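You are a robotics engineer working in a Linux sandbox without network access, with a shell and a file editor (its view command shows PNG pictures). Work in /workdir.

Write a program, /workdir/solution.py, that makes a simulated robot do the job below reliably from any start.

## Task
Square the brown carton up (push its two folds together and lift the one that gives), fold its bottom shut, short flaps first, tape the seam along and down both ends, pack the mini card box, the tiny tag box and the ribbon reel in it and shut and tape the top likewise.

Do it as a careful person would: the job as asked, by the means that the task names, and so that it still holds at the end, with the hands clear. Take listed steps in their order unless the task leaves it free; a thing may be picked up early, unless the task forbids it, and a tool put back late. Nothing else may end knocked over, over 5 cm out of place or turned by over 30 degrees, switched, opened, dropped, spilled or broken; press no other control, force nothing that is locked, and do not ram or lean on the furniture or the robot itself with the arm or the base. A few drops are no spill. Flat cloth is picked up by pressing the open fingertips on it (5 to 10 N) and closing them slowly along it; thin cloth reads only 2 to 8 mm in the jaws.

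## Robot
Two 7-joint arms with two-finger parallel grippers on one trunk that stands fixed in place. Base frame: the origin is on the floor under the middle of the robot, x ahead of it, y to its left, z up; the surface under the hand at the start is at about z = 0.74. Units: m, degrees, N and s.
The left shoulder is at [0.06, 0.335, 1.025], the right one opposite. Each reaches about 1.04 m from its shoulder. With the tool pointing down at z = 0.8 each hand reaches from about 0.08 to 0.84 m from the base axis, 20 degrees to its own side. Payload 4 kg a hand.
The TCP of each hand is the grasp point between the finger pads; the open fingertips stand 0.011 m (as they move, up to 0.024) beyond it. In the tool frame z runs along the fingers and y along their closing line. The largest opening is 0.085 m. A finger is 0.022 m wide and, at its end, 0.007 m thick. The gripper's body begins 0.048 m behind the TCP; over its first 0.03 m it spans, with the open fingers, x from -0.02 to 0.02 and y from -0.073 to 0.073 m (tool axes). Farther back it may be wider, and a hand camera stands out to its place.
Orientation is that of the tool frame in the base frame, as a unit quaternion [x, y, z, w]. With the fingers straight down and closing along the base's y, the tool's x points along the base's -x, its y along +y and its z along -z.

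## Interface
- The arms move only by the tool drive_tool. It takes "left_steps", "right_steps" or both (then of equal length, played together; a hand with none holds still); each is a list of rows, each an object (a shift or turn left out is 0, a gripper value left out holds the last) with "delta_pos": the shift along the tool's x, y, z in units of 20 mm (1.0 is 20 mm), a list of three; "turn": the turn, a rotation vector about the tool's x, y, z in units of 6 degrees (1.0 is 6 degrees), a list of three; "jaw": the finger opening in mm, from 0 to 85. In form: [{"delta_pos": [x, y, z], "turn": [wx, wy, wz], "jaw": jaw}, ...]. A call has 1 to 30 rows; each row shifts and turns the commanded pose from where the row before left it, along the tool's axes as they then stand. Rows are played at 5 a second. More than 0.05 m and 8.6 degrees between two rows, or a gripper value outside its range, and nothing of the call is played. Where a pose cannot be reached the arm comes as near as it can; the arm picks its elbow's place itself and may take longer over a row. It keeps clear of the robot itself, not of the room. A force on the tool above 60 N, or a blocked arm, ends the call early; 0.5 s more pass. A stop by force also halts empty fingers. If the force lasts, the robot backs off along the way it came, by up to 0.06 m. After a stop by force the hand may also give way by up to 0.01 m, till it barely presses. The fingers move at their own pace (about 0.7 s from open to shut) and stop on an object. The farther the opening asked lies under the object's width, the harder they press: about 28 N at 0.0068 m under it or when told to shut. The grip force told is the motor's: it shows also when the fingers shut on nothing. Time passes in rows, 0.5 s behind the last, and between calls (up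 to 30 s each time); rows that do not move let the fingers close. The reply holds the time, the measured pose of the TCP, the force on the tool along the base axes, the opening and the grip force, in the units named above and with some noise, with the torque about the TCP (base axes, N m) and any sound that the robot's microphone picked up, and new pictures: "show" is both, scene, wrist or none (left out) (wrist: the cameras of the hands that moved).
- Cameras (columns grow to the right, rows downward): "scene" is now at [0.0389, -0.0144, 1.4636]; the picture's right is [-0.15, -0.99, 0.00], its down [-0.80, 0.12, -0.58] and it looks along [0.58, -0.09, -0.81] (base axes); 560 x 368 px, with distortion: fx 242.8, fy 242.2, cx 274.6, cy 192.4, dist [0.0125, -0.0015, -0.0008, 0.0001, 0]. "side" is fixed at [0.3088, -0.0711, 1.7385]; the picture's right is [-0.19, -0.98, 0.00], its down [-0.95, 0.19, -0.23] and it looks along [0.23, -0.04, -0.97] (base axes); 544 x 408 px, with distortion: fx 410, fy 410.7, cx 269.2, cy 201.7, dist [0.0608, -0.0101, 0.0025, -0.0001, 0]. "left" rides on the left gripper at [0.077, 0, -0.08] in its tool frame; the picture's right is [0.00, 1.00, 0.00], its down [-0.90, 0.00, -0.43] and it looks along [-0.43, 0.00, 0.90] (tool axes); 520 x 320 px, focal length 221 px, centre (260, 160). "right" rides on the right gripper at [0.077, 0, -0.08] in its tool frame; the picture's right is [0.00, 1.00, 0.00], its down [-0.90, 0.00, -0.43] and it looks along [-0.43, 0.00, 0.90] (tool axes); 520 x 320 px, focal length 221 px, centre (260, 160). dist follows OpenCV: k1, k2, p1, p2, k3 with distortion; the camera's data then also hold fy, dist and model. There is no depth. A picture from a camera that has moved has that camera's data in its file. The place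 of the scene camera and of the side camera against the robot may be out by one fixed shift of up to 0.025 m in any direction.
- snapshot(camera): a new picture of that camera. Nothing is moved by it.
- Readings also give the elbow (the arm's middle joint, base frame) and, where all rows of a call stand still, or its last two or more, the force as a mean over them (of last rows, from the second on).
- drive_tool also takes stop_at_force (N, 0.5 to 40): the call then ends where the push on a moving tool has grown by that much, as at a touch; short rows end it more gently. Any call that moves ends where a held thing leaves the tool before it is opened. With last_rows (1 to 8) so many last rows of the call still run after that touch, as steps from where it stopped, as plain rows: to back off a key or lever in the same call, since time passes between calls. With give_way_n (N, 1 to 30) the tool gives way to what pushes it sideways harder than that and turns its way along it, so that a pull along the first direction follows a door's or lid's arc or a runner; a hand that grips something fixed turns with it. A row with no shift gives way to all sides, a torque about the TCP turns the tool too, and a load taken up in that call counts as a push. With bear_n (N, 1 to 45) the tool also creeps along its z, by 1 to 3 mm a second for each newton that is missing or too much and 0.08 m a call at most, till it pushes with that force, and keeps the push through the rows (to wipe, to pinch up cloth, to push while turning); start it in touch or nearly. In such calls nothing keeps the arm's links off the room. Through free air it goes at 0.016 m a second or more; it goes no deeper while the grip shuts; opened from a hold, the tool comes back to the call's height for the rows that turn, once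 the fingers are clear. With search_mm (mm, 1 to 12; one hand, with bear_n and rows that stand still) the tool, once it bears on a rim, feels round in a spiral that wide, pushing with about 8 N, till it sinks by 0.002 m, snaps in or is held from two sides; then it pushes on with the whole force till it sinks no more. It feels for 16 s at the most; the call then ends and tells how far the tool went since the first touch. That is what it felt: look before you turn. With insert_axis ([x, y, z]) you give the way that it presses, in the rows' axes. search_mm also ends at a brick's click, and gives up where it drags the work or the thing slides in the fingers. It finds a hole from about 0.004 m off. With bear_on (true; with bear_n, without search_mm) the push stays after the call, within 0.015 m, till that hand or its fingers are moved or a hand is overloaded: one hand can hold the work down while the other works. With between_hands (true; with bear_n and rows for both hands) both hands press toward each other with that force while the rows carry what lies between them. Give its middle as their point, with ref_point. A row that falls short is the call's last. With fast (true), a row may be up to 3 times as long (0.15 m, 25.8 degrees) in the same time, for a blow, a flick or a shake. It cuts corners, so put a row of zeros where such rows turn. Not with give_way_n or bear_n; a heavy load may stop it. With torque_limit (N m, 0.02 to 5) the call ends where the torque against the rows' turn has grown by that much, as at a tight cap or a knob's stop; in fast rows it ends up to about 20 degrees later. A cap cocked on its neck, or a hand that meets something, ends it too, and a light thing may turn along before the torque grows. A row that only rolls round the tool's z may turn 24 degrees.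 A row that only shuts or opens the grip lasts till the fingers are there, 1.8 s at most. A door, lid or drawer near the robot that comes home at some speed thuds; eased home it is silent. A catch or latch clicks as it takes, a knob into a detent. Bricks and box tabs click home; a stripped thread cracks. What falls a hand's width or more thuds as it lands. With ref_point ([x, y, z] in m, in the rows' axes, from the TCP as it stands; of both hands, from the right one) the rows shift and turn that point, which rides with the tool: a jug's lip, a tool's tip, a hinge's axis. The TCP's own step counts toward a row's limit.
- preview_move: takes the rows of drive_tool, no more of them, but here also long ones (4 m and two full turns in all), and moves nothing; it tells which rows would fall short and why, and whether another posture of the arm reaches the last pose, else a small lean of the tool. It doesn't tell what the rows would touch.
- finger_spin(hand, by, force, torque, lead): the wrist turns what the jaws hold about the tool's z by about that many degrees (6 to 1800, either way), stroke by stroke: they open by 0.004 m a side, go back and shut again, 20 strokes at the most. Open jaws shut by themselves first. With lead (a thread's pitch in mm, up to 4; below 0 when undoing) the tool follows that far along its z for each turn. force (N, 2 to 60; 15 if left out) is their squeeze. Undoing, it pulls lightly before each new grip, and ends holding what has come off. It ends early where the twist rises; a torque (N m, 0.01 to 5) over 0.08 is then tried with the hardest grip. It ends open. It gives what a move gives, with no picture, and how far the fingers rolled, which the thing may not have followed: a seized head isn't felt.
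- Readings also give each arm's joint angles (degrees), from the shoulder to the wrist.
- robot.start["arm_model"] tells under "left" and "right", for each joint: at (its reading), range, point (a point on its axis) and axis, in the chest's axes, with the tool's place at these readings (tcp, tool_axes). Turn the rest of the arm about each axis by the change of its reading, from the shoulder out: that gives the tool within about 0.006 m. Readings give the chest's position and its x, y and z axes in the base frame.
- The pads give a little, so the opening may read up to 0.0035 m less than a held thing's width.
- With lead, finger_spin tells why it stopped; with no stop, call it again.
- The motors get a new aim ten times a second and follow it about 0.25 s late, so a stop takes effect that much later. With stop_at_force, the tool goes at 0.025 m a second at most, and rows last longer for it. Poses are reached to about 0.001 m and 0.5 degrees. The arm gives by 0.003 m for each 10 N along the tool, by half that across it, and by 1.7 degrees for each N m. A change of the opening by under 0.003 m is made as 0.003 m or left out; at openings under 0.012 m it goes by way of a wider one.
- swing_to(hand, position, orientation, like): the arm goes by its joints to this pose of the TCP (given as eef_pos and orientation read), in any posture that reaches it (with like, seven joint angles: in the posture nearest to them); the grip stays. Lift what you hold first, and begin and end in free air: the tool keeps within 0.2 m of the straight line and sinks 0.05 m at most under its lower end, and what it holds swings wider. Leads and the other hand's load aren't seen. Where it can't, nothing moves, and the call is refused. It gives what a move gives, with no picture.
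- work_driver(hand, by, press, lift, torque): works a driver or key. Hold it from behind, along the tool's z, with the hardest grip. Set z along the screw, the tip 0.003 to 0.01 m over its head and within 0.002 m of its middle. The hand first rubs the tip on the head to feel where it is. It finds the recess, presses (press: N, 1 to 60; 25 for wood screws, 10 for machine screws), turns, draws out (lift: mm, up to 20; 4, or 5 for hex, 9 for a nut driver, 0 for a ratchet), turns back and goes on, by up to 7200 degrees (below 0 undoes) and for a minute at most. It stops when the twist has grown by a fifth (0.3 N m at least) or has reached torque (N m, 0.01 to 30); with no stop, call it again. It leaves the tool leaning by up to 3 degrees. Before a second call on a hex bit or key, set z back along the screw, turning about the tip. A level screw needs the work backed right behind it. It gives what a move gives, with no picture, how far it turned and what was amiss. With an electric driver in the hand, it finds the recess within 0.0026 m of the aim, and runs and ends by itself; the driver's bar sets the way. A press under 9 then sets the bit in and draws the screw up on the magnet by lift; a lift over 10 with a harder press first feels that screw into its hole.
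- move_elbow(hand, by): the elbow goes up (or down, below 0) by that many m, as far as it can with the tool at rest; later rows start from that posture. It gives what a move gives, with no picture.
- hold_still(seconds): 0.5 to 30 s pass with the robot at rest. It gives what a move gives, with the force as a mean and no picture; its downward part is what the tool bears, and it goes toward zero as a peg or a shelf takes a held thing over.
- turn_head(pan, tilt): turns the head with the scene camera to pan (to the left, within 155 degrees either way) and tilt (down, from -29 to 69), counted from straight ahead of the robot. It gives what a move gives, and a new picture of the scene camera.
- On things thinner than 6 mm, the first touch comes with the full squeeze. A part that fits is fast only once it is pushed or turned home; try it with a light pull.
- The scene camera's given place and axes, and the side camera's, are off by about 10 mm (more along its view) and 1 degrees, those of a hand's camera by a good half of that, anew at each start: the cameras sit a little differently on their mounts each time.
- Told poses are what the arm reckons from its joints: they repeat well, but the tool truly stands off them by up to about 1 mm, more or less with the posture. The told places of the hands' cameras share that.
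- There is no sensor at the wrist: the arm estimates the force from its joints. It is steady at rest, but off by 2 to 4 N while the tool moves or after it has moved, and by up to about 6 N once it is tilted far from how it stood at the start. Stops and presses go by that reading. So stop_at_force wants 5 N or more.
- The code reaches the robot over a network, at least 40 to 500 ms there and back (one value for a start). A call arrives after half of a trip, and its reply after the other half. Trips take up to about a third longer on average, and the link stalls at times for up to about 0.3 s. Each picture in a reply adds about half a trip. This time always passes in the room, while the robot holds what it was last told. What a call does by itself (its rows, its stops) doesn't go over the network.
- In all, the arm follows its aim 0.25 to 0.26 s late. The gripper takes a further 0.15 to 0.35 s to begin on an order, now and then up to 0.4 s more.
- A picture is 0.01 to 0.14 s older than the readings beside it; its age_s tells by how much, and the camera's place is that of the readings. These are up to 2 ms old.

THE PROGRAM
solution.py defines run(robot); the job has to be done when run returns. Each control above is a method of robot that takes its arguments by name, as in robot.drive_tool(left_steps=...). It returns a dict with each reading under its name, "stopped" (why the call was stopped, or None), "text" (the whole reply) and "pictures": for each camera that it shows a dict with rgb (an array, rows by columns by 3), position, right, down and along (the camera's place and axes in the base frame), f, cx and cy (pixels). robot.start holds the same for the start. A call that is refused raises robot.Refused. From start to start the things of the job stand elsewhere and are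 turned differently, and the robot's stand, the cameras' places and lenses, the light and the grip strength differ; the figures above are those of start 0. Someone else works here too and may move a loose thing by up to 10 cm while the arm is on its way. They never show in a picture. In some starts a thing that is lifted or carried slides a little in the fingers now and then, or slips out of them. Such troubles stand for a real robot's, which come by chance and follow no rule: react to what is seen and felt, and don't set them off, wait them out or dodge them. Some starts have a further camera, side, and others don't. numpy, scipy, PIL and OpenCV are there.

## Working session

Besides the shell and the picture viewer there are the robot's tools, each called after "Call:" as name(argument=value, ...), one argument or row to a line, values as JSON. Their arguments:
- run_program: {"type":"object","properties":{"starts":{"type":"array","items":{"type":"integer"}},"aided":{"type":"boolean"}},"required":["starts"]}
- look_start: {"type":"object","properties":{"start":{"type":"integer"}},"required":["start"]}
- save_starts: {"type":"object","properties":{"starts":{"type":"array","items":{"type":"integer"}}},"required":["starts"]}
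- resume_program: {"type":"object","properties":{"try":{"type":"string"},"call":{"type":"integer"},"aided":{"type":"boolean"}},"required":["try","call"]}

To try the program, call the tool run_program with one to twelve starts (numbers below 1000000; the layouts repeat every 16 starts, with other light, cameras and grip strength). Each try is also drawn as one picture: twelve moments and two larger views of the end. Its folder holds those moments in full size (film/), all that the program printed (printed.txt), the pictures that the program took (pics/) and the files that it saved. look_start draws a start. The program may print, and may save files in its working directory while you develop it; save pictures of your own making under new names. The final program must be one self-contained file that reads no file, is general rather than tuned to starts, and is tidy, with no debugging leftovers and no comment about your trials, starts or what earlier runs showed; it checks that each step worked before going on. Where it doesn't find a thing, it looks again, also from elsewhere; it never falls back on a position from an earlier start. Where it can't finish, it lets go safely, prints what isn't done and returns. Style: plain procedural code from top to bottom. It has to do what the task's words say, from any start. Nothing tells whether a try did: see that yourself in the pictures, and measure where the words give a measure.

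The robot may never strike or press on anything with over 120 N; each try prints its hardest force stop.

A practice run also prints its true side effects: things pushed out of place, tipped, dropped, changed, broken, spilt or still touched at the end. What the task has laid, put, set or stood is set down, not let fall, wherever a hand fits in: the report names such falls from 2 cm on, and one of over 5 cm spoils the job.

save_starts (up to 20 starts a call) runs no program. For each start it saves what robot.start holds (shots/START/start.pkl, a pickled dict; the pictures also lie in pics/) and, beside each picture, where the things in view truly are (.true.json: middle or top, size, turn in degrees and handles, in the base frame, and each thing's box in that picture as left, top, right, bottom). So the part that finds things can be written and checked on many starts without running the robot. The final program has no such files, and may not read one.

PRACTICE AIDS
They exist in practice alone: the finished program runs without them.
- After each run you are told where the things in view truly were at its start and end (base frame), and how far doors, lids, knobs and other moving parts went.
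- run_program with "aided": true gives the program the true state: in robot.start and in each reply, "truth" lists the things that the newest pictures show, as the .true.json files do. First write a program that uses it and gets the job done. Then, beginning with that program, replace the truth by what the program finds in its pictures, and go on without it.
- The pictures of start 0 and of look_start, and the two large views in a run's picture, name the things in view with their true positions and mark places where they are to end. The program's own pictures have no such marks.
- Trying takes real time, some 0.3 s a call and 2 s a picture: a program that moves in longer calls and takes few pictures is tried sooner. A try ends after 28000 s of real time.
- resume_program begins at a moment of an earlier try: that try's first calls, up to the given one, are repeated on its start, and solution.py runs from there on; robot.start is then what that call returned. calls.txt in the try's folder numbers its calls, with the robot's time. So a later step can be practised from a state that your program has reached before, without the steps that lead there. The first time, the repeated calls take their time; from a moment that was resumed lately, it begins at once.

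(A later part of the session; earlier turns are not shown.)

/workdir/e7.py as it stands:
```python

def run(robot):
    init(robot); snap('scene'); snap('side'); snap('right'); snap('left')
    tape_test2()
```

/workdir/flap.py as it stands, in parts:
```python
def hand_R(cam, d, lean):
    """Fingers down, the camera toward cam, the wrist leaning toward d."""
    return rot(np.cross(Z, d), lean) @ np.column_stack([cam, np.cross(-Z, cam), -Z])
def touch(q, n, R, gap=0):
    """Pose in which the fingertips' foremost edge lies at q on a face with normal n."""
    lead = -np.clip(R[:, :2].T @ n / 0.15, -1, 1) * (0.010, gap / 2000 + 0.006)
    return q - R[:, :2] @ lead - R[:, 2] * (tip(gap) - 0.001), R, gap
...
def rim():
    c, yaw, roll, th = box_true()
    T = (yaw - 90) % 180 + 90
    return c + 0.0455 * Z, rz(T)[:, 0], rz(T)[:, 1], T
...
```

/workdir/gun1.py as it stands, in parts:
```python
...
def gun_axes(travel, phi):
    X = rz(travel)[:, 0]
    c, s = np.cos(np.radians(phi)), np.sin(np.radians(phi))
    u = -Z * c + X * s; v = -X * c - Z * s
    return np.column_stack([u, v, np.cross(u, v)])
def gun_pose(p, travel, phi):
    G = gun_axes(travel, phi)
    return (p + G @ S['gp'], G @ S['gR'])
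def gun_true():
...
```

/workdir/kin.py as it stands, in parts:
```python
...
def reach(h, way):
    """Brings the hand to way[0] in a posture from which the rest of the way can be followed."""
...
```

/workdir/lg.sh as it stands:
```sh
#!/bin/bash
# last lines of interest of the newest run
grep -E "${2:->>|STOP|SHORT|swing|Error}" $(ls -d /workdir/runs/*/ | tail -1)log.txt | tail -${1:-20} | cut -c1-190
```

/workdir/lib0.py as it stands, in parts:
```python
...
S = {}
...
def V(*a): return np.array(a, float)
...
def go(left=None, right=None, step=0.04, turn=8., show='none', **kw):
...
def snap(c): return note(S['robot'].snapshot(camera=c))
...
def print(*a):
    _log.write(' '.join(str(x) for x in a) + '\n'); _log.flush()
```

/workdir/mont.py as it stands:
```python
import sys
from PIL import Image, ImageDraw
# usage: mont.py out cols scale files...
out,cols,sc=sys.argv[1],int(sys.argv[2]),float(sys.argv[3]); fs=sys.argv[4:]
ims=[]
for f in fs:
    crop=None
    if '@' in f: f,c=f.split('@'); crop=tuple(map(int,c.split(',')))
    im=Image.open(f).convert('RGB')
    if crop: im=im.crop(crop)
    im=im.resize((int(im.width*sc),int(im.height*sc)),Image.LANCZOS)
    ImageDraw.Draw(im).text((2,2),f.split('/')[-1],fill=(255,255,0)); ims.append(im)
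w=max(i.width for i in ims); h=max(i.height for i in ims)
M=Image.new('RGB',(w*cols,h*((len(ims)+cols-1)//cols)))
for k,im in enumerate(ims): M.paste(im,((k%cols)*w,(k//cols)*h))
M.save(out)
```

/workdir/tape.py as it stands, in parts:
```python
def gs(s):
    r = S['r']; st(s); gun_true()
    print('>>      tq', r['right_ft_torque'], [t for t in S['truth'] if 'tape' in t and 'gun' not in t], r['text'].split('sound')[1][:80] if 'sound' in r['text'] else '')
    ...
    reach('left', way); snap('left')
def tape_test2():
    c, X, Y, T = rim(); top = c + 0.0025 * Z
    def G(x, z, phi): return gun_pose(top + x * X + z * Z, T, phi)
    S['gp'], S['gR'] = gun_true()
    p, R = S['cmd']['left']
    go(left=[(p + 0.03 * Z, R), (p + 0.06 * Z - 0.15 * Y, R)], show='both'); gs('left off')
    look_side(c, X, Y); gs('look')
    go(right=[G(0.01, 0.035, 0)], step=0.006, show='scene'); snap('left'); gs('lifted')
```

View /workdir/tmp/m.png

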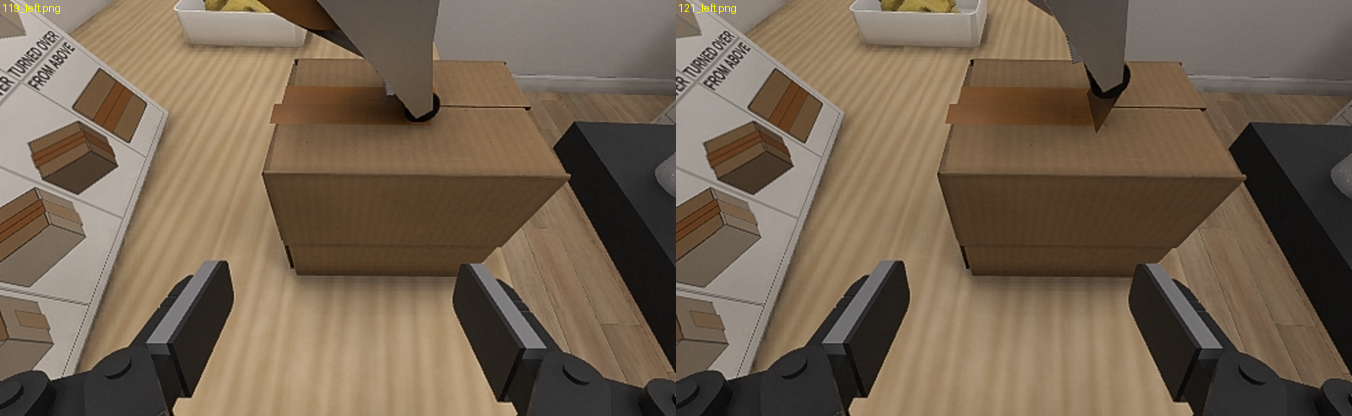

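```bash
cd /workdir
cat >> tape.py <<'EOF'
BLADE = V(-0.011, 0.026, 0)
def tape_test3():
    c, X, Y, T = rim(); top = c + 0.0025 * Z
    def G(x, z, phi): return gun_pose(top + x * X + z * Z, T, phi)
    S['gp'], S['gR'] = gun_true()
    p, R = S['cmd']['left']
    go(left=[(p + 0.03 * Z, R), (p + 0.06 * Z - 0.15 * Y, R)])
    R2 = hand_R(X, -Y, 35)
    def pin(z): return touch(top - 0.07 * X - 0.045 * Y + z * Z, Z, R2, 0)
    reach('left', [(pin(0.05)[0] - 0.05 * Y, R2, 0), pin(0)])
    f1 = -55
    go(right=[G(0.05, 0.007, -25), G(0.075, 0.007, -40)], step=0.008, turn=4, show='scene'); gs('on')
    go(left=[pin(0.02), pin(-0.007)], step=0.008, show='both'); gs('pinned')
    go(right=[G(0.0975, 0.007, f1)] + [G(0.0975 + (0.012 - p) * np.sin(a), -0.002 + (0.012 - p) * np.cos(a), f1) for a, p in ((0.5, 0.004), (1.0, 0.005), (1.57, 0.006))], step=0.004, turn=4, show='scene'); gs('corner')
    go(right=[G(0.1105 - 0.007, -0.068, f1)], step=0.006, show='scene'); snap('left'); gs('down')
    for phi in (-45, -40, -35, -28, -20):
        b = gun_axes(T, phi) @ BLADE
        go(right=[G(0.0985 - 0.007 + max(0.012, -b @ X), -0.068, phi)], step=0.006, turn=3, show='scene'); snap('left'); gs('tilt %d' % phi)
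        print(S['r']['text'][-200:] if phi == -35 else '')
    go(right=[G(0.135, -0.068, -20)], step=0.006, show='scene'); snap('left'); gs('off')
    go(right=[G(0.16, -0.04, -20)], step=0.006, show='scene'); snap('left'); gs('off')
EOF
sed -i 's/tape_test2()/tape_test3()/' e7.py; ./mk.sh lib0.py kin.py box.py flap.py gun1.py tape.py e7.py
```

```text
(no output)
```

Call:
resume_program(
  try="024_start0",
  call=87,
  aided=true,
)

```text
start 0: the program ran to its end; ended at 381 s after 25 calls; force stops 0; side effects: carton back bottom is still touched; tape gun is still touched; picture: runs/026_start0/film.png
truly, at the start (base frame, m): brown carton middle [0.481, -0.077, 0.742], turned -83.0 degrees; mini card box middle [0.633, 0.079, 0.756], turned 9.0 degrees; brown carton inside top [0.442, -0.082, 0.811], turned -83.0 degrees; tiny tag box middle [0.503, 0.1, 0.754], turned 144.0 degrees; ribbon reel middle [0.764, 0.078, 0.753], turned -167.0 degrees; brown carton back top flap middle [0.576, -0.202, 0.75], turned to 0.0 degrees (shut 90.0, open 0.0); brown carton back wall middle [0.497, -0.211, 0.75], turned to 178.0 degrees (shut 90.0, open 0.0); brown carton back bottom flap middle [0.417, -0.221, 0.75], turned to 0.0 degrees (shut 90.0, open 0.0); red tape gun middle [0.538, -0.52, 0.769], turned 5.0 degrees; brown carton front top flap middle [0.56, -0.068, 0.742], turned to 0.0 degrees (shut 90.0, open 0.0); brown carton left top flap middle [0.553, -0.041, 0.748], turned to 0.0 degrees (shut 90.0, open 0.0); brown carton left wall middle [0.478, -0.05, 0.748], turned to 2.0 degrees (shut 90.0, open 0.0); brown carton front bottom flap middle [0.401, -0.087, 0.742], turned to 0.0 degrees (shut 90.0, open 0.0); carton leaflet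 middle [0.878, -0.221, 0.873], turned -81.0 degrees; brown carton left bottom flap middle [0.402, -0.059, 0.748], turned to 0.0 degrees (shut 90.0, open 0.0)
truly, at the end (base frame, m): mini card box middle [0.633, 0.079, 0.756], turned 9.0 degrees; brown carton inside top [0.482, -0.256, 0.893], turned 2.0 degrees; tiny tag box middle [0.503, 0.1, 0.754], turned 144.0 degrees; ribbon reel middle [0.764, 0.078, 0.753], turned -167.0 degrees; brown carton right bottom flap middle [0.547, -0.252, 0.893], turned to 95.1 degrees (shut 90.0, open 0.0); red tape gun middle [0.339, -0.261, 1.035], turned 3.0 degrees; brown carton back bottom flap middle [0.487, -0.221, 0.899], turned to 90.5 degrees (shut 90.0, open 0.0); brown carton back wall middle [0.486, -0.187, 0.854], turned to 92.8 degrees (shut 90.0, open 0.0); brown carton front bottom flap middle [0.483, -0.291, 0.899], turned to 90.2 degrees (shut 90.0, open 0.0); brown carton left bottom flap middle [0.422, -0.26, 0.895], turned to 91.5 degrees (shut 90.0, open 0.0); brown carton back top flap middle [0.485, -0.186, 0.774], turned to -0.7 degrees (shut 90.0, open 0.0); brown carton left wall middle [0.388, -0.259, 0.854], turned to 87.2 degrees (shut 90.0, open 0.0); brown carton left top flap middle [0.388, -0.259, 0.778], turned to -0.0 degrees (shut 90.0, open 0.0); carton leaflet middle [0.878, -0.221, 0.873], turned -81.0 degrees
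truly, parts that move: brown carton back top flap turns from 90 (shut) to 0 (open) degrees: 0 at the start, -0.9 to 0.7 on the way, -0.7 at the end; brown carton back wall turns from 90 (shut) to 0 (open) degrees: 178 at the start, 92.8 to 178 on the way, 92.8 at the end; brown carton back bottom flap turns from 90 (shut) to 0 (open) degrees: 0 at the start, 0 to 90.5 on the way, 90.5 at the end; brown carton front top flap turns from 90 (shut) to 0 (open) degrees: 0 at the start, 0 to 0 on the way, 0 at the end; brown carton left top flap turns from 90 (shut) to 0 (open) degrees: 0 at the start, 0 to 0 on the way, -0 at the end; brown carton left wall turns from 90 (shut) to 0 (open) degrees: 2 at the start, 2 to 87.2 on the way, 87.2 at the end; brown carton front bottom flap turns from 90 (shut) to 0 (open) degrees: 0 at the start, 0 to 90.4 on the way, 90.2 at the end; brown carton left bottom flap turns from 90 (shut) to 0 (open) degrees: 0 at the start, 0 to 91.5 on the way, 91.5 at the end
```

```bash
cd /workdir; ./lg.sh 50 '>> [a-z]|STOP|SHORT|swing|MODEL|ound'; P=runs/026_start0/pics; ls $P | grep png | tr '\n' ' '; python3 mont.py tmp/m.png 4 2 $(ls $P/*scene.png | tail -8 | sed 's/$/@250,140,420,310/')
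```

```text
>> on FL [2, 0, 4] FR [3, 4, 1] [ 0.485 -0.255  0.854] y2 r-90 t90 th87.2 bb=90 fb=90 lb=91 rb=92
>> pinned FL [0, 0, 18] FR [2, 3, 3] [ 0.485 -0.255  0.854] y2 r-90 t90 th87.2 bb=90 fb=90 lb=91 rb=92
>> corner FL [0, -1, 18] FR [1, 4, 6] [ 0.485 -0.255  0.854] y2 r-90 t90 th87.2 bb=90 fb=90 lb=91 rb=92
>> down FL [0, -1, 18] FR [2, 5, 7] [ 0.485 -0.255  0.854] y2 r-90 t90 th87.2 bb=90 fb=90 lb=91 rb=92
>> tilt -45 FL [0, -2, 18] FR [2, 4, 10] [ 0.485 -0.255  0.854] y2 r-90 t90 th87.2 bb=90 fb=90 lb=91 rb=92
>> tilt -40 FL [0, -2, 18] FR [-1, 4, 12] [ 0.485 -0.255  0.854] y2 r-90 t90 th87.2 bb=90 fb=90 lb=91 rb=92
>> tilt -35 FL [0, -2, 18] FR [1, 4, 15] [ 0.485 -0.255  0.854] y2 r-90 t90 th87.2 bb=90 fb=90 lb=91 rb=92
>> tilt -28 FL [0, 0, 18] FR [1, 1, 20] [ 0.485 -0.255  0.854] y2 r-90 t90 th87.2 bb=90 fb=90 lb=91 rb=93
>> tilt -20 FL [0, 0, 18] FR [-2, 2, 29] [ 0.485 -0.255  0.853] y2 r-91 t90 th87.2 bb=90 fb=90 lb=91 rb=94
>> off FL [0, 0, 18] FR [4, 4, 23] [ 0.485 -0.255  0.854] y2 r-90 t90 th87.2 bb=90 fb=90 lb=91 rb=95
>> off FL [0, -1, 18] FR [4, 4, 4] [ 0.485 -0.255  0.854] y2 r-90 t90 th87.2 bb=90 fb=90 lb=92 rb=95
112_side.png 113_scene.png 114_side.png 115_right.png 116_left.png 119_scene.png 120_left.png 120_scene.png 121_scene.png 122_scene.png 123_left.png 124_scene.png 125_left.png 126_scene.png 127_left.png 128_scene.png 129_left.png 130_scene.png 131_left.png 132_scene.png 133_left.png 134_scene.png 135_left.png 136_scene.png 137_left.png 
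```

View /workdir/tmp/m.png

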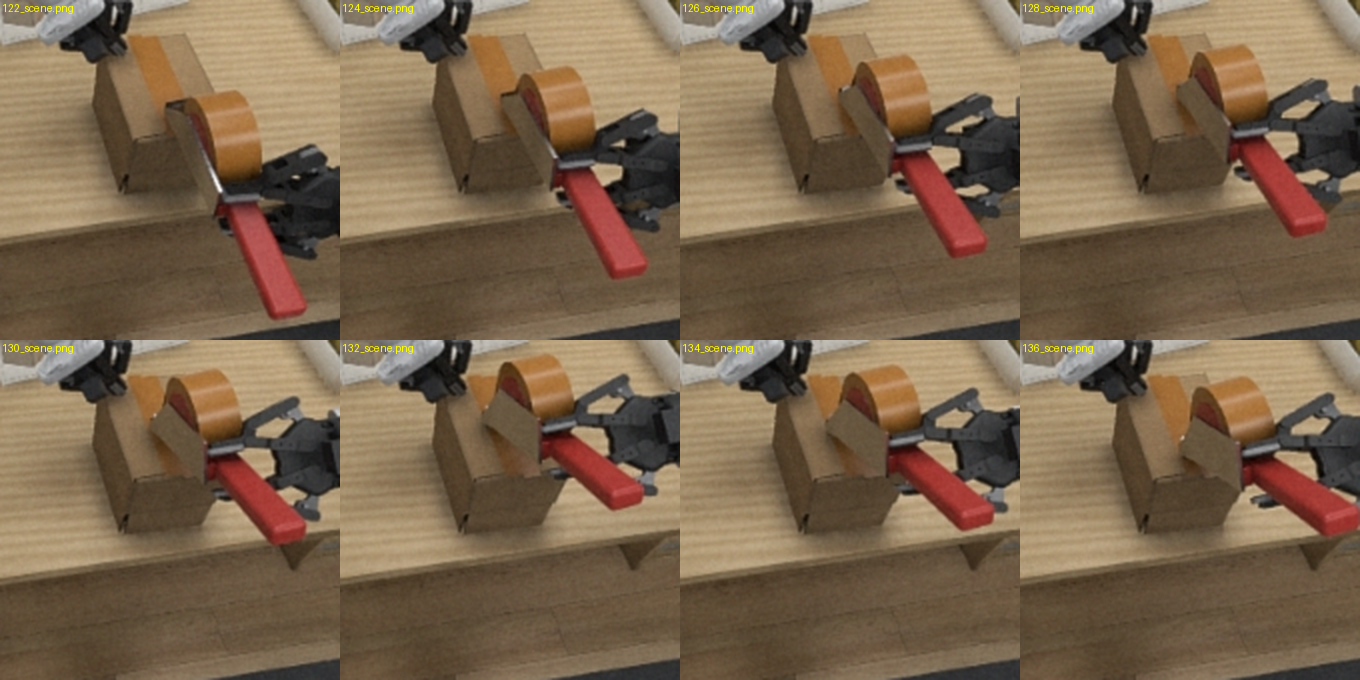

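```bash
cd /workdir && ls && wc -l *.py && cat lib0.py kin.py
```

```text
box.py
e1.py
e2.py
e3.py
e4.py
e5.py
e6.py
e7.py
flap.py
gun0.py
gun1.py
k1.py
k2.py
k3.py
kin.py
lg.sh
lib0.py
mk.sh
mont.py
off.py
pics
runs
shots
solution.py
sq.py
start0
summ.py
tape.py
tmp
vt.py
   45 box.py
   26 e1.py
   22 e2.py
   32 e3.py
   23 e4.py
    5 e5.py
    9 e6.py
    4 e7.py
   57 flap.py
   34 gun0.py
   37 gun1.py
   16 k1.py
   11 k2.py
   17 k3.py
   62 kin.py
   70 lib0.py
   16 mont.py
    4 off.py
  321 solution.py
   37 sq.py
   13 summ.py
   46 tape.py
   34 vt.py
  941 total
import numpy as np, cv2
from scipy.spatial.transform import Rotation as Rot
np.set_printoptions(precision=4, suppress=True, linewidth=160)
DOWN = np.array([[-1., 0, 0], [0, 1, 0], [0, 0, -1]])
S = {}
def rx(a): return Rot.from_euler('x', a, degrees=True).as_matrix()
def ry(a): return Rot.from_euler('y', a, degrees=True).as_matrix()
def rz(a): return Rot.from_euler('z', a, degrees=True).as_matrix()
def V(*a): return np.array(a, float)
def init(robot):
    S['robot'] = robot; S['r'] = robot.start; S['truth'] = {}
    note(robot.start)
    if 'arm_model' in robot.start: load_model(robot.start)
    else: print('NO MODEL')
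    S['cmd'] = {h: pose(h) for h in ('left', 'right')}
def note(r):
    S['r'] = {**S['r'], **r}
    for t in r.get('truth', []) or []: S['truth'][t['name']] = t
    return r
def pose(h):
    r = S['r']
    return np.array(r[h + '_eef_pos'], float), Rot.from_quat(r[h + '_orientation']).as_matrix()
def rot(axis, deg): return Rot.from_rotvec(axis / np.linalg.norm(axis) * np.radians(deg)).as_matrix()
def between(a, b, f):
    return (a[0] + (b[0] - a[0]) * f, a[1] @ Rot.from_rotvec(Rot.from_matrix(a[1].T @ b[1]).as_rotvec() * f).as_matrix(), *b[2:])
def count(a, b, step, turn):
    return max(1, int(np.ceil(max(np.linalg.norm(b[0] - a[0]) / step, np.degrees(Rot.from_matrix(a[1].T @ b[1]).magnitude()) / turn) - 1e-6)))
def row(a, b):
    r = {'delta_pos': (a[1].T @ (b[0] - a[0]) / 0.02).tolist(), 'turn': (Rot.from_matrix(a[1].T @ b[1]).as_rotvec(degrees=True) / 6).tolist()}
    if len(b) > 2 and b[2] is not None: r['jaw'] = float(b[2])
    return r
def go(left=None, right=None, step=0.04, turn=8., show='none', **kw):
    ways = {h: list(w) for h, w in (('left', left), ('right', right)) if w is not None}
    goal = {h: w[-1] for h, w in ways.items()}
    while all(ways.values()):
        ways = {h: [S['cmd'][h]] + w for h, w in ways.items()}
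        ns = np.max([[count(a, b, step, turn) for a, b in zip(w, w[1:])] for w in ways.values()], axis=0)
        ways = {h: [between(a, b, (i + 1) / n) for a, b, n in zip(w, w[1:], ns) for i in range(n)] for h, w in ways.items()}
        done = min(30, int(sum(ns)))
        r = note(S['robot'].drive_tool(**{h + '_steps': [row(a, b) for a, b in zip([S['cmd'][h]] + w, w[:done])] for h, w in ways.items()}, show=show if done == sum(ns) else 'none', **kw))
        for h, w in ways.items(): S['cmd'][h] = pose(h) if r['stopped'] else w[done - 1][:2]
        if r['stopped']:
            print('STOPPED', r['stopped'])
            if 'left the tool' not in r['stopped']: break
            done = int(r['stopped'].split('row ')[1].split()[0].strip(':,')) - 1
        ways = {h: w[done:] for h, w in ways.items()}
    for h, w in goal.items():
        p, R = pose(h); e = (p - w[0]) * 1000
        print(' t%.1f' % r['time'], 'SHORT' * bool(np.linalg.norm(e) > 12), h, p, 'err', np.round(e, 1), '%.1f' % np.degrees(Rot.from_matrix(R.T @ w[1]).magnitude()), 'F', r[h + '_force'], 'gap', r[h + '_finger_gap'], 'q', np.round(r[h + '_joint angles']).astype(int).tolist())
    return r
def snap(c): return note(S['robot'].snapshot(camera=c))
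def tip(gap): return 0.011 + 0.0533 * (np.sqrt(1 - ((gap / 2000 - 0.005) / 0.057) ** 2) - 0.753)
def ang(name):
    t = {t['name']: t for t in S['r'].get('truth', [])}.get('brown carton ' + name)
    return None if t is None else t['now']
def tr():
    T = {t['name']: t for t in S['r'].get('truth', [])}
    s = ''
    for n, t in T.items():
        if 'now' in t: s += ' %s=%.0f' % (''.join(w[0] for w in n.split()[2:]), t['now'])
    for n in ('brown carton', 'red tape gun'):
        if n in T: s += ' | %s %s y%.0f t%.0f' % (n[:5], T[n]['centre'], T[n]['yaw'], T[n]['tilt'])
    print('   TRUTH', s)
def wait(t=0.5):
    r = note(S['robot'].hold_still(seconds=t))
    print('   wait L', r['left_force'], r['left_finger_gap'], 'R', r['right_force'], r['right_ft_torque'], r['right_finger_gap'])
    return r
_log = open('log.txt', 'w')
def print(*a):
    _log.write(' '.join(str(x) for x in a) + '\n'); _log.flush()

def fk(h, q):
    m = S['model'][h]
    R, t, pts, axs = np.eye(3), np.zeros(3), [], []
    for a, c, d in zip(m['axis'], m['point'], np.radians(np.asarray(q) - m['at'])):
        pts.append(R @ c + t); axs.append(R @ a)
        K = np.array([[0, -a[2], a[1]], [a[2], 0, -a[0]], [-a[1], a[0], 0]])
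        Q = np.eye(3) + np.sin(d) * K + (1 - np.cos(d)) * K @ K
        t = t + R @ (c - Q @ c); R = R @ Q
    return R @ m['tcp'] + t, R @ m['tool'], np.array(pts), np.array(axs)
def load_model(start):
    S['model'] = {}
    ch = np.array(start['chest position'])
    for h, m in start['arm_model'].items():
        ax = np.array(m['axis'], float)
        S['model'][h] = dict(at=np.array(m['at']), axis=ax / np.linalg.norm(ax, axis=1)[:, None], point=np.array(m['point']) + ch,
            tcp=np.array(m['tcp']) + ch, tool=Rot.from_matrix(np.array(m['tool_axes']).T).as_matrix(), lo=np.array(m['range'])[:, 0], hi=np.array(m['range'])[:, 1])
def ik(h, p, R, q0, iters=16):
    m = S['model'][h]; q = np.array(q0, float)
    mid, half = (m['lo'] + m['hi']) / 2, (m['hi'] - m['lo']) / 2
    for i in range(iters):
        c, C, pts, axs = fk(h, q)
        e = np.r_[p - c, 0.3 * Rot.from_matrix(R @ C.T).as_rotvec()]
        J = np.vstack([np.cross(axs, c - pts).T, 0.3 * axs.T])
        Ji = J.T @ np.linalg.inv(J @ J.T + 1e-4 * np.eye(6))
        dq = Ji @ e
        if i < iters - 6:
            pull = -30 * ((q - mid) / half) ** 7 / half
            pull[2] -= 0.003 * (q[2] + 25)
            dq += (np.eye(7) - Ji @ J) @ pull
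        elif np.linalg.norm(e) < 2e-4: break
        q = np.clip(q + np.degrees(dq) * min(1, 0.4 / max(1e-9, np.abs(dq).max())), m['lo'], m['hi'])
    return q, np.linalg.norm(e)
def margin(h, q):
    m = S['model'][h]
    return np.minimum(q - m['lo'], m['hi'] - q).min()
def follow(h, q, way):
    qs = []
    for a, b in zip([way[0]] + way, way):
        n = count(a, b, 0.06, 15)
        for i in range(n):
            q, e = ik(h, *between(a, b, (i + 1) / n)[:2], q, 12 if qs else 30)
            if e > 0.002: return -1, qs
            qs.append(q)
    return min(margin(h, q) for q in qs), qs
def postures(h, way):
    out = []
    for wrist in ((10, 70), (-90, 60), (90, 60), (100, -60), (-100, -60)):
        for q7 in (-110, 0, 110):
            q, e = ik(h, *way[0][:2], [0 if h == 'left' else -20, 45, -25, 90, *wrist, q7], 30)
            if e < 0.002 and q[1] > 0 and abs(q[2] + 25) < 60 and all(np.abs(q - o[1]).max() > 40 for o in out):
                out.append((follow(h, q, way)[0], q))
    return sorted(out, key=lambda o: -o[0])
def reach(h, way):
    """Brings the hand to way[0] in a posture from which the rest of the way can be followed."""
    now = np.array(S['r'][h + '_joint angles'])
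    if follow(h, now, [S['cmd'][h]] + way)[0] > 12:
        return go(**{h: way[:1]})
    found = postures(h, way)
    m, q = max(found, key=lambda o: min(o[0], 20) - 0.02 * np.abs(o[1] - now).sum())
    print(' swing plan', h, 'margin %.0f' % m, q.round().astype(int).tolist())
    swing(h, *way[0][:2], q)
```

```bash
cd /workdir && cat sq.py box.py flap.py
```

```text
def square(top=128):
    Z = V(0, 0, 1)
    c = S['truth']['brown carton']; yaw = c['yaw']
    X = rz(yaw)[:, 0]
    O = V(*c['centre'][:2], 0.74) - 0.095 * X
    def L(x, t, z=None):
        R = rz(yaw) @ ry(-t) @ DOWN
        z = 0.0012 + 0.022 * np.sin(np.radians(t)) if z is None else z
        return (O + x * X + z * Z - R[:, 2] * tip(50) + R[:, 0] * 0.011, R, 50)
    def H(x, z, t=8):
        R = rz(yaw) @ ry(t) @ DOWN
        return (O + x * X + z * Z - R[:, 2] * tip(50) - R[:, 0] * 0.011, R, 50)
    def st(s):
        r = S['r']; c = S['truth']['brown carton']
        print('>>', s, 'FL', r['left_force'], 'FR', r['right_force'], ang('left wall'), 'b %.4f' % ((V(*c['centre']) - O) @ X - 0.095), c['centre'][2], c['tilt'], c['yaw'])
    p = L(-0.01, 6, 0.2)[0]
    go(left=[(p, rz(140) @ DOWN), L(-0.01, 6, 0.12)], right=[H(0.34, 0.2), H(0.34, 0.12)])
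    go(left=[L(-0.01, 6, 0.02)], right=[H(0.34, 0.02)])
    go(left=[L(-0.006, 6), L(0.0015, 6)], right=[H(0.335, 0.008), H(0.321, 0.008)], step=0.004, show='scene'); st('sq')
    def arc(th, b, pre, t=8):
        a = np.radians(th); r = 0.135 - pre
        return H(b + 0.19 + r * np.cos(a), 0.0035 + r * np.sin(a), t)
    for th, pre in [(4, 0.008), (8, 0.012), (12, 0.015), (16, 0.015)]:
        go(right=[arc(th, 0, pre)], step=0.005); st('th %d' % th)
    for th, tl, pre, dl in [(22, 6, 0.011, 0), (30, 6, 0.010, 0), (45, 6, 0.008, 0), (60, 10, 0.007, 0), (70, 16, 0.006, 0), (80, 20, 0.006, 0), (90, 22, 0.006, 0)]:
        b = 0.135 * (1 - np.cos(np.radians(th)))
        xl = b - 0.003 * np.sin(np.radians(th)) * (1 if th < 60 else 0.7) - dl
        go(left=[L(xl + 0.0015, tl)], right=[arc(th, b, pre)], step=0.008, turn=5); st('th %d' % th)
    snap('scene')
    go(left=[L(b - 0.03, 22), L(b - 0.06, 20, 0.1), L(b - 0.2, 20, 0.22)]); st('left off')
    for th, pre in ((100, 0.004), (110, 0.002), (120, -0.001), (133, -0.002)):
        go(right=[arc(th, b, pre, 8)], step=0.008, turn=5); st('over %d' % th)
    for i in range(4): wait(30)
    go(right=[arc(th, b, pre) for th, pre in ((120, -0.001), (110, 0.002), (100, 0.003), (88, 0.002))], step=0.008); st('back')
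    go(right=[arc(88, b, -0.02)], step=0.004); st('off')
    go(right=[(pose('right')[0] + 0.1 * Z, pose('right')[1])]); snap('scene'); st('end')

Z = V(0, 0, 1); TABLE = 0.74
def swing(h, p, R, like=None):
    kw = {} if like is None else {'like': [float(x) for x in like]}
    r = note(S['robot'].swing_to(hand=h, position=[float(x) for x in p], orientation=Rot.from_matrix(R).as_quat().tolist(), **kw))
    S['cmd'][h] = (p, R) if not r['stopped'] else pose(h)
    print(' swing', h, r['stopped'], np.round((pose(h)[0] - p) * 1000, 1), np.round(r[h + '_joint angles']).astype(int).tolist())
def box_true():
    T = S['truth']; c = T['brown carton']; X = rz(c['yaw'])[:, 0]; Y = np.cross(Z, X)
    d = V(*T['brown carton inside']['top']) - c['centre']
    roll = np.degrees(np.arctan2(d @ Z, d @ Y) - np.arctan2(0.069, -0.04))
    C = rz(c['yaw']) @ rx(roll)
    th = S.get('th', 90)
    for n in ('left wall', 'right wall'):
        if ang(n) is not None: th = ang(n)
    if ang('back wall') is not None: th = 180 - ang('back wall')
    S['th'] = th
    return V(*c['centre']) + C @ V(0.0675 * np.cos(np.radians(th)), 0, 0.00175 + 0.0675 * np.sin(np.radians(th))), c['yaw'], (roll + 180) % 360 - 180, th
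def st(s):
    r = S['r']; c, yaw, roll, th = box_true()
    fl = ' '.join('%s=%.0f' % (''.join(w[0] for w in t['name'].split()[2:4]), t['now']) for t in sorted(r.get('truth', []), key=lambda t: t['name']) if 'flap' in t['name'] and abs(t['now']) > 1.5)
    print('>>', s, 'FL', np.round(r['left_force']).astype(int).tolist(), 'FR', np.round(r['right_force']).astype(int).tolist(), c.round(3), 'y%.0f r%.0f t%.0f th%.1f' % (yaw, roll, S['truth']['brown carton']['tilt'], th), fl)
def side_hand(h, c, yaw, psi, tilt, out):
    X = rz(yaw)[:, 0]; z = X if h == 'left' else -X
    R = rot(X, psi) @ np.column_stack([Z, np.cross(z, Z), z])
    edge = (0.011 * abs(np.cos(np.radians(psi))) + 0.007 * abs(np.sin(np.radians(psi)))) * Z
    T = rot(np.cross(Z, z), tilt)
    return c - z * (0.0985 + out) + edge - T @ (edge + 0.024 * z), T @ R, 0
def both(*way, **kw):
    return go(left=[side_hand('left', *w) for w in way], right=[side_hand('right', *w) for w in way], **kw)
LIKE = {'left': [10, 57, -5, 105, 85, -55, 0], 'right': [-38, 58, -10, 97, 132, -72, 0]}
def stand_up():
    c, yaw, roll, th = box_true()
    for h in ('left', 'right'):
        p, R, _ = side_hand(h, c + 0.17 * Z, yaw, 90, 25, 0.05)
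        swing(h, p, R, LIKE[h][:6] + [65])
    both((c + 0.17 * Z, yaw, 90, 25, 0.05), (c, yaw, 90, 25, 0.03)); st('near')
    both((c, yaw, 90, 25, -0.005), step=0.004, show='scene'); st('squeezed')
    hi = c + 0.08 * Z
    both((hi, yaw, 90, 25, -0.005), (hi, yaw, 90, 0, -0.005), step=0.015, turn=5); st('up')
    both((hi, yaw, 0, 0, -0.005), (hi, yaw, 0, 20, -0.005), step=0.015, turn=6, show='scene'); st('turned')
    lo = V(c[0], c[1], TABLE + 0.1135)
    both((lo + 0.004 * Z, yaw, 0, 20, -0.005), step=0.01); st('low')
    both((lo - 0.001 * Z, yaw, 0, 20, -0.005), (lo - 0.001 * Z, yaw, 0, 20, 0.02), step=0.003); st('let go')
    both((lo, yaw, 0, 20, 0.04), (lo + 0.2 * Z, yaw, 0, 45, 0.05), show='scene'); st('clear')

def hand_R(cam, d, lean):
    """Fingers down, the camera toward cam, the wrist leaning toward d."""
    return rot(np.cross(Z, d), lean) @ np.column_stack([cam, np.cross(-Z, cam), -Z])
def touch(q, n, R, gap=0):
    """Pose in which the fingertips' foremost edge lies at q on a face with normal n."""
    lead = -np.clip(R[:, :2].T @ n / 0.15, -1, 1) * (0.010, gap / 2000 + 0.006)
    return q - R[:, :2] @ lead - R[:, 2] * (tip(gap) - 0.001), R, gap
def on_flap(c, d, half, alpha, s, R, off=0.0):
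    a = np.radians(alpha)
    n = d * np.cos(a) + Z * np.sin(a)
    return touch(c + d * (half - s * np.sin(a)) + Z * s * np.cos(a) + n * (0.0035 + off), n, R)
def rim():
    c, yaw, roll, th = box_true()
    T = (yaw - 90) % 180 + 90
    return c + 0.0455 * Z, rz(T)[:, 0], rz(T)[:, 1], T
def yaw_box(B, T):
    c, yaw, roll, th = box_true()
    def H(b, y, z, jaw): return (V(b[0], b[1], z) - 0.0693 * rz(y)[:, 1], rz(y + 180) @ DOWN, jaw)
    top = TABLE + 0.227
    reach('right', [H(c, yaw, top + 0.08, 40), H(c, yaw, top, 40), H(B, T - 180, top, 0)])
    go(right=[H(c, yaw, top + 0.04, 40), H(c, yaw, top - 0.005, 40)], step=0.02)
    go(right=[H(c, yaw, top - 0.005, 0)]); st('pinched')
    go(right=[H(c + (B - c) * f, yaw + (T - 180 - yaw) * f, top - 0.004, 0) for f in np.linspace(0, 1, 7)[1:]], step=0.01, turn=5); st('yawed')
    go(right=[H(B, T - 180, top - 0.004, 40)])
    go(right=[H(B, T - 180, top + 0.06, 40)], show='scene'); st('free')
def shut_short(top=150, hold=15):
    c, X, Y, T = rim(); low = c - 0.0045 * Z
    RL, RR = hand_R(-X, X, 24), hand_R(-X, X, 0)
    def near(a, off=0, dz=0): return on_flap(low + dz * Z, X, 0.095, a, 0.05, hand_R(-X, X, 24 - max(0, a - 110) / 8), off)
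    def far(a, off=0, dz=0): return on_flap(low + dz * Z, -X, 0.095, a, 0.05, RR, off)
    def two(*way, **kw): return go(left=[near(*w) for w in way], right=[far(*w) for w in way], **kw)
    reach('right', [far(0, 0.02, 0.06), far(0), far(top)])
    reach('left', [near(0, 0.02, 0.06), near(0), near(top)])
    two((0, 0.02)); st('beside')
    two(*[(a,) for a in np.linspace(0, top, 11)], step=0.008, show='scene'); st('in')
    if hold: wait(hold)
    two(*[(a,) for a in np.linspace(top, 80, 5)], (60, 0, 0.07), step=0.012, show='scene'); st('back')
def shut_long(hold=20):
    c, X, Y, T = rim()
    def side(d, a, off=0, dz=0): return on_flap(c + dz * Z, d, 0.0675, a, 0.045, hand_R(d, d, 25), off)
    def two(*way, **kw): return go(left=[side(-Y, *w) for w in way], right=[side(Y, *w) for w in way], **kw)
    for h, d in (('left', -Y), ('right', Y)):
        reach(h, [side(d, 0, 0.03, 0.06), side(d, 0), side(d, 90)])
    two((0, 0.02)); st('beside')
    two((0,), (10,), (20,), step=0.006, show='scene'); st('long 20')
    two(*[(a,) for a in (35, 50, 65, 80, 90)], step=0.008, show='scene'); st('long 90')
    two((90, -0.004), step=0.008, show='scene'); st('long pressed')
    wait(hold)
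    two((75,), (60,), (45,), (30, 0.03, 0.03), (0, 0.10, 0.08), step=0.015, show='scene'); st('long off')
def holder(c, X, x, z, gap=44, lean=22):
    return touch(c + x * X + (0.0035 + z) * Z, Z, hand_R(-X, X, lean), gap)
def hold_flaps():
    c, X, Y, T = rim()
    way = [holder(c, X, 0.078, z) for z in (0.09, 0.045, -0.006)]
    reach('left', way)
    go(left=way[1:], step=0.008, show='both'); st('held')
```

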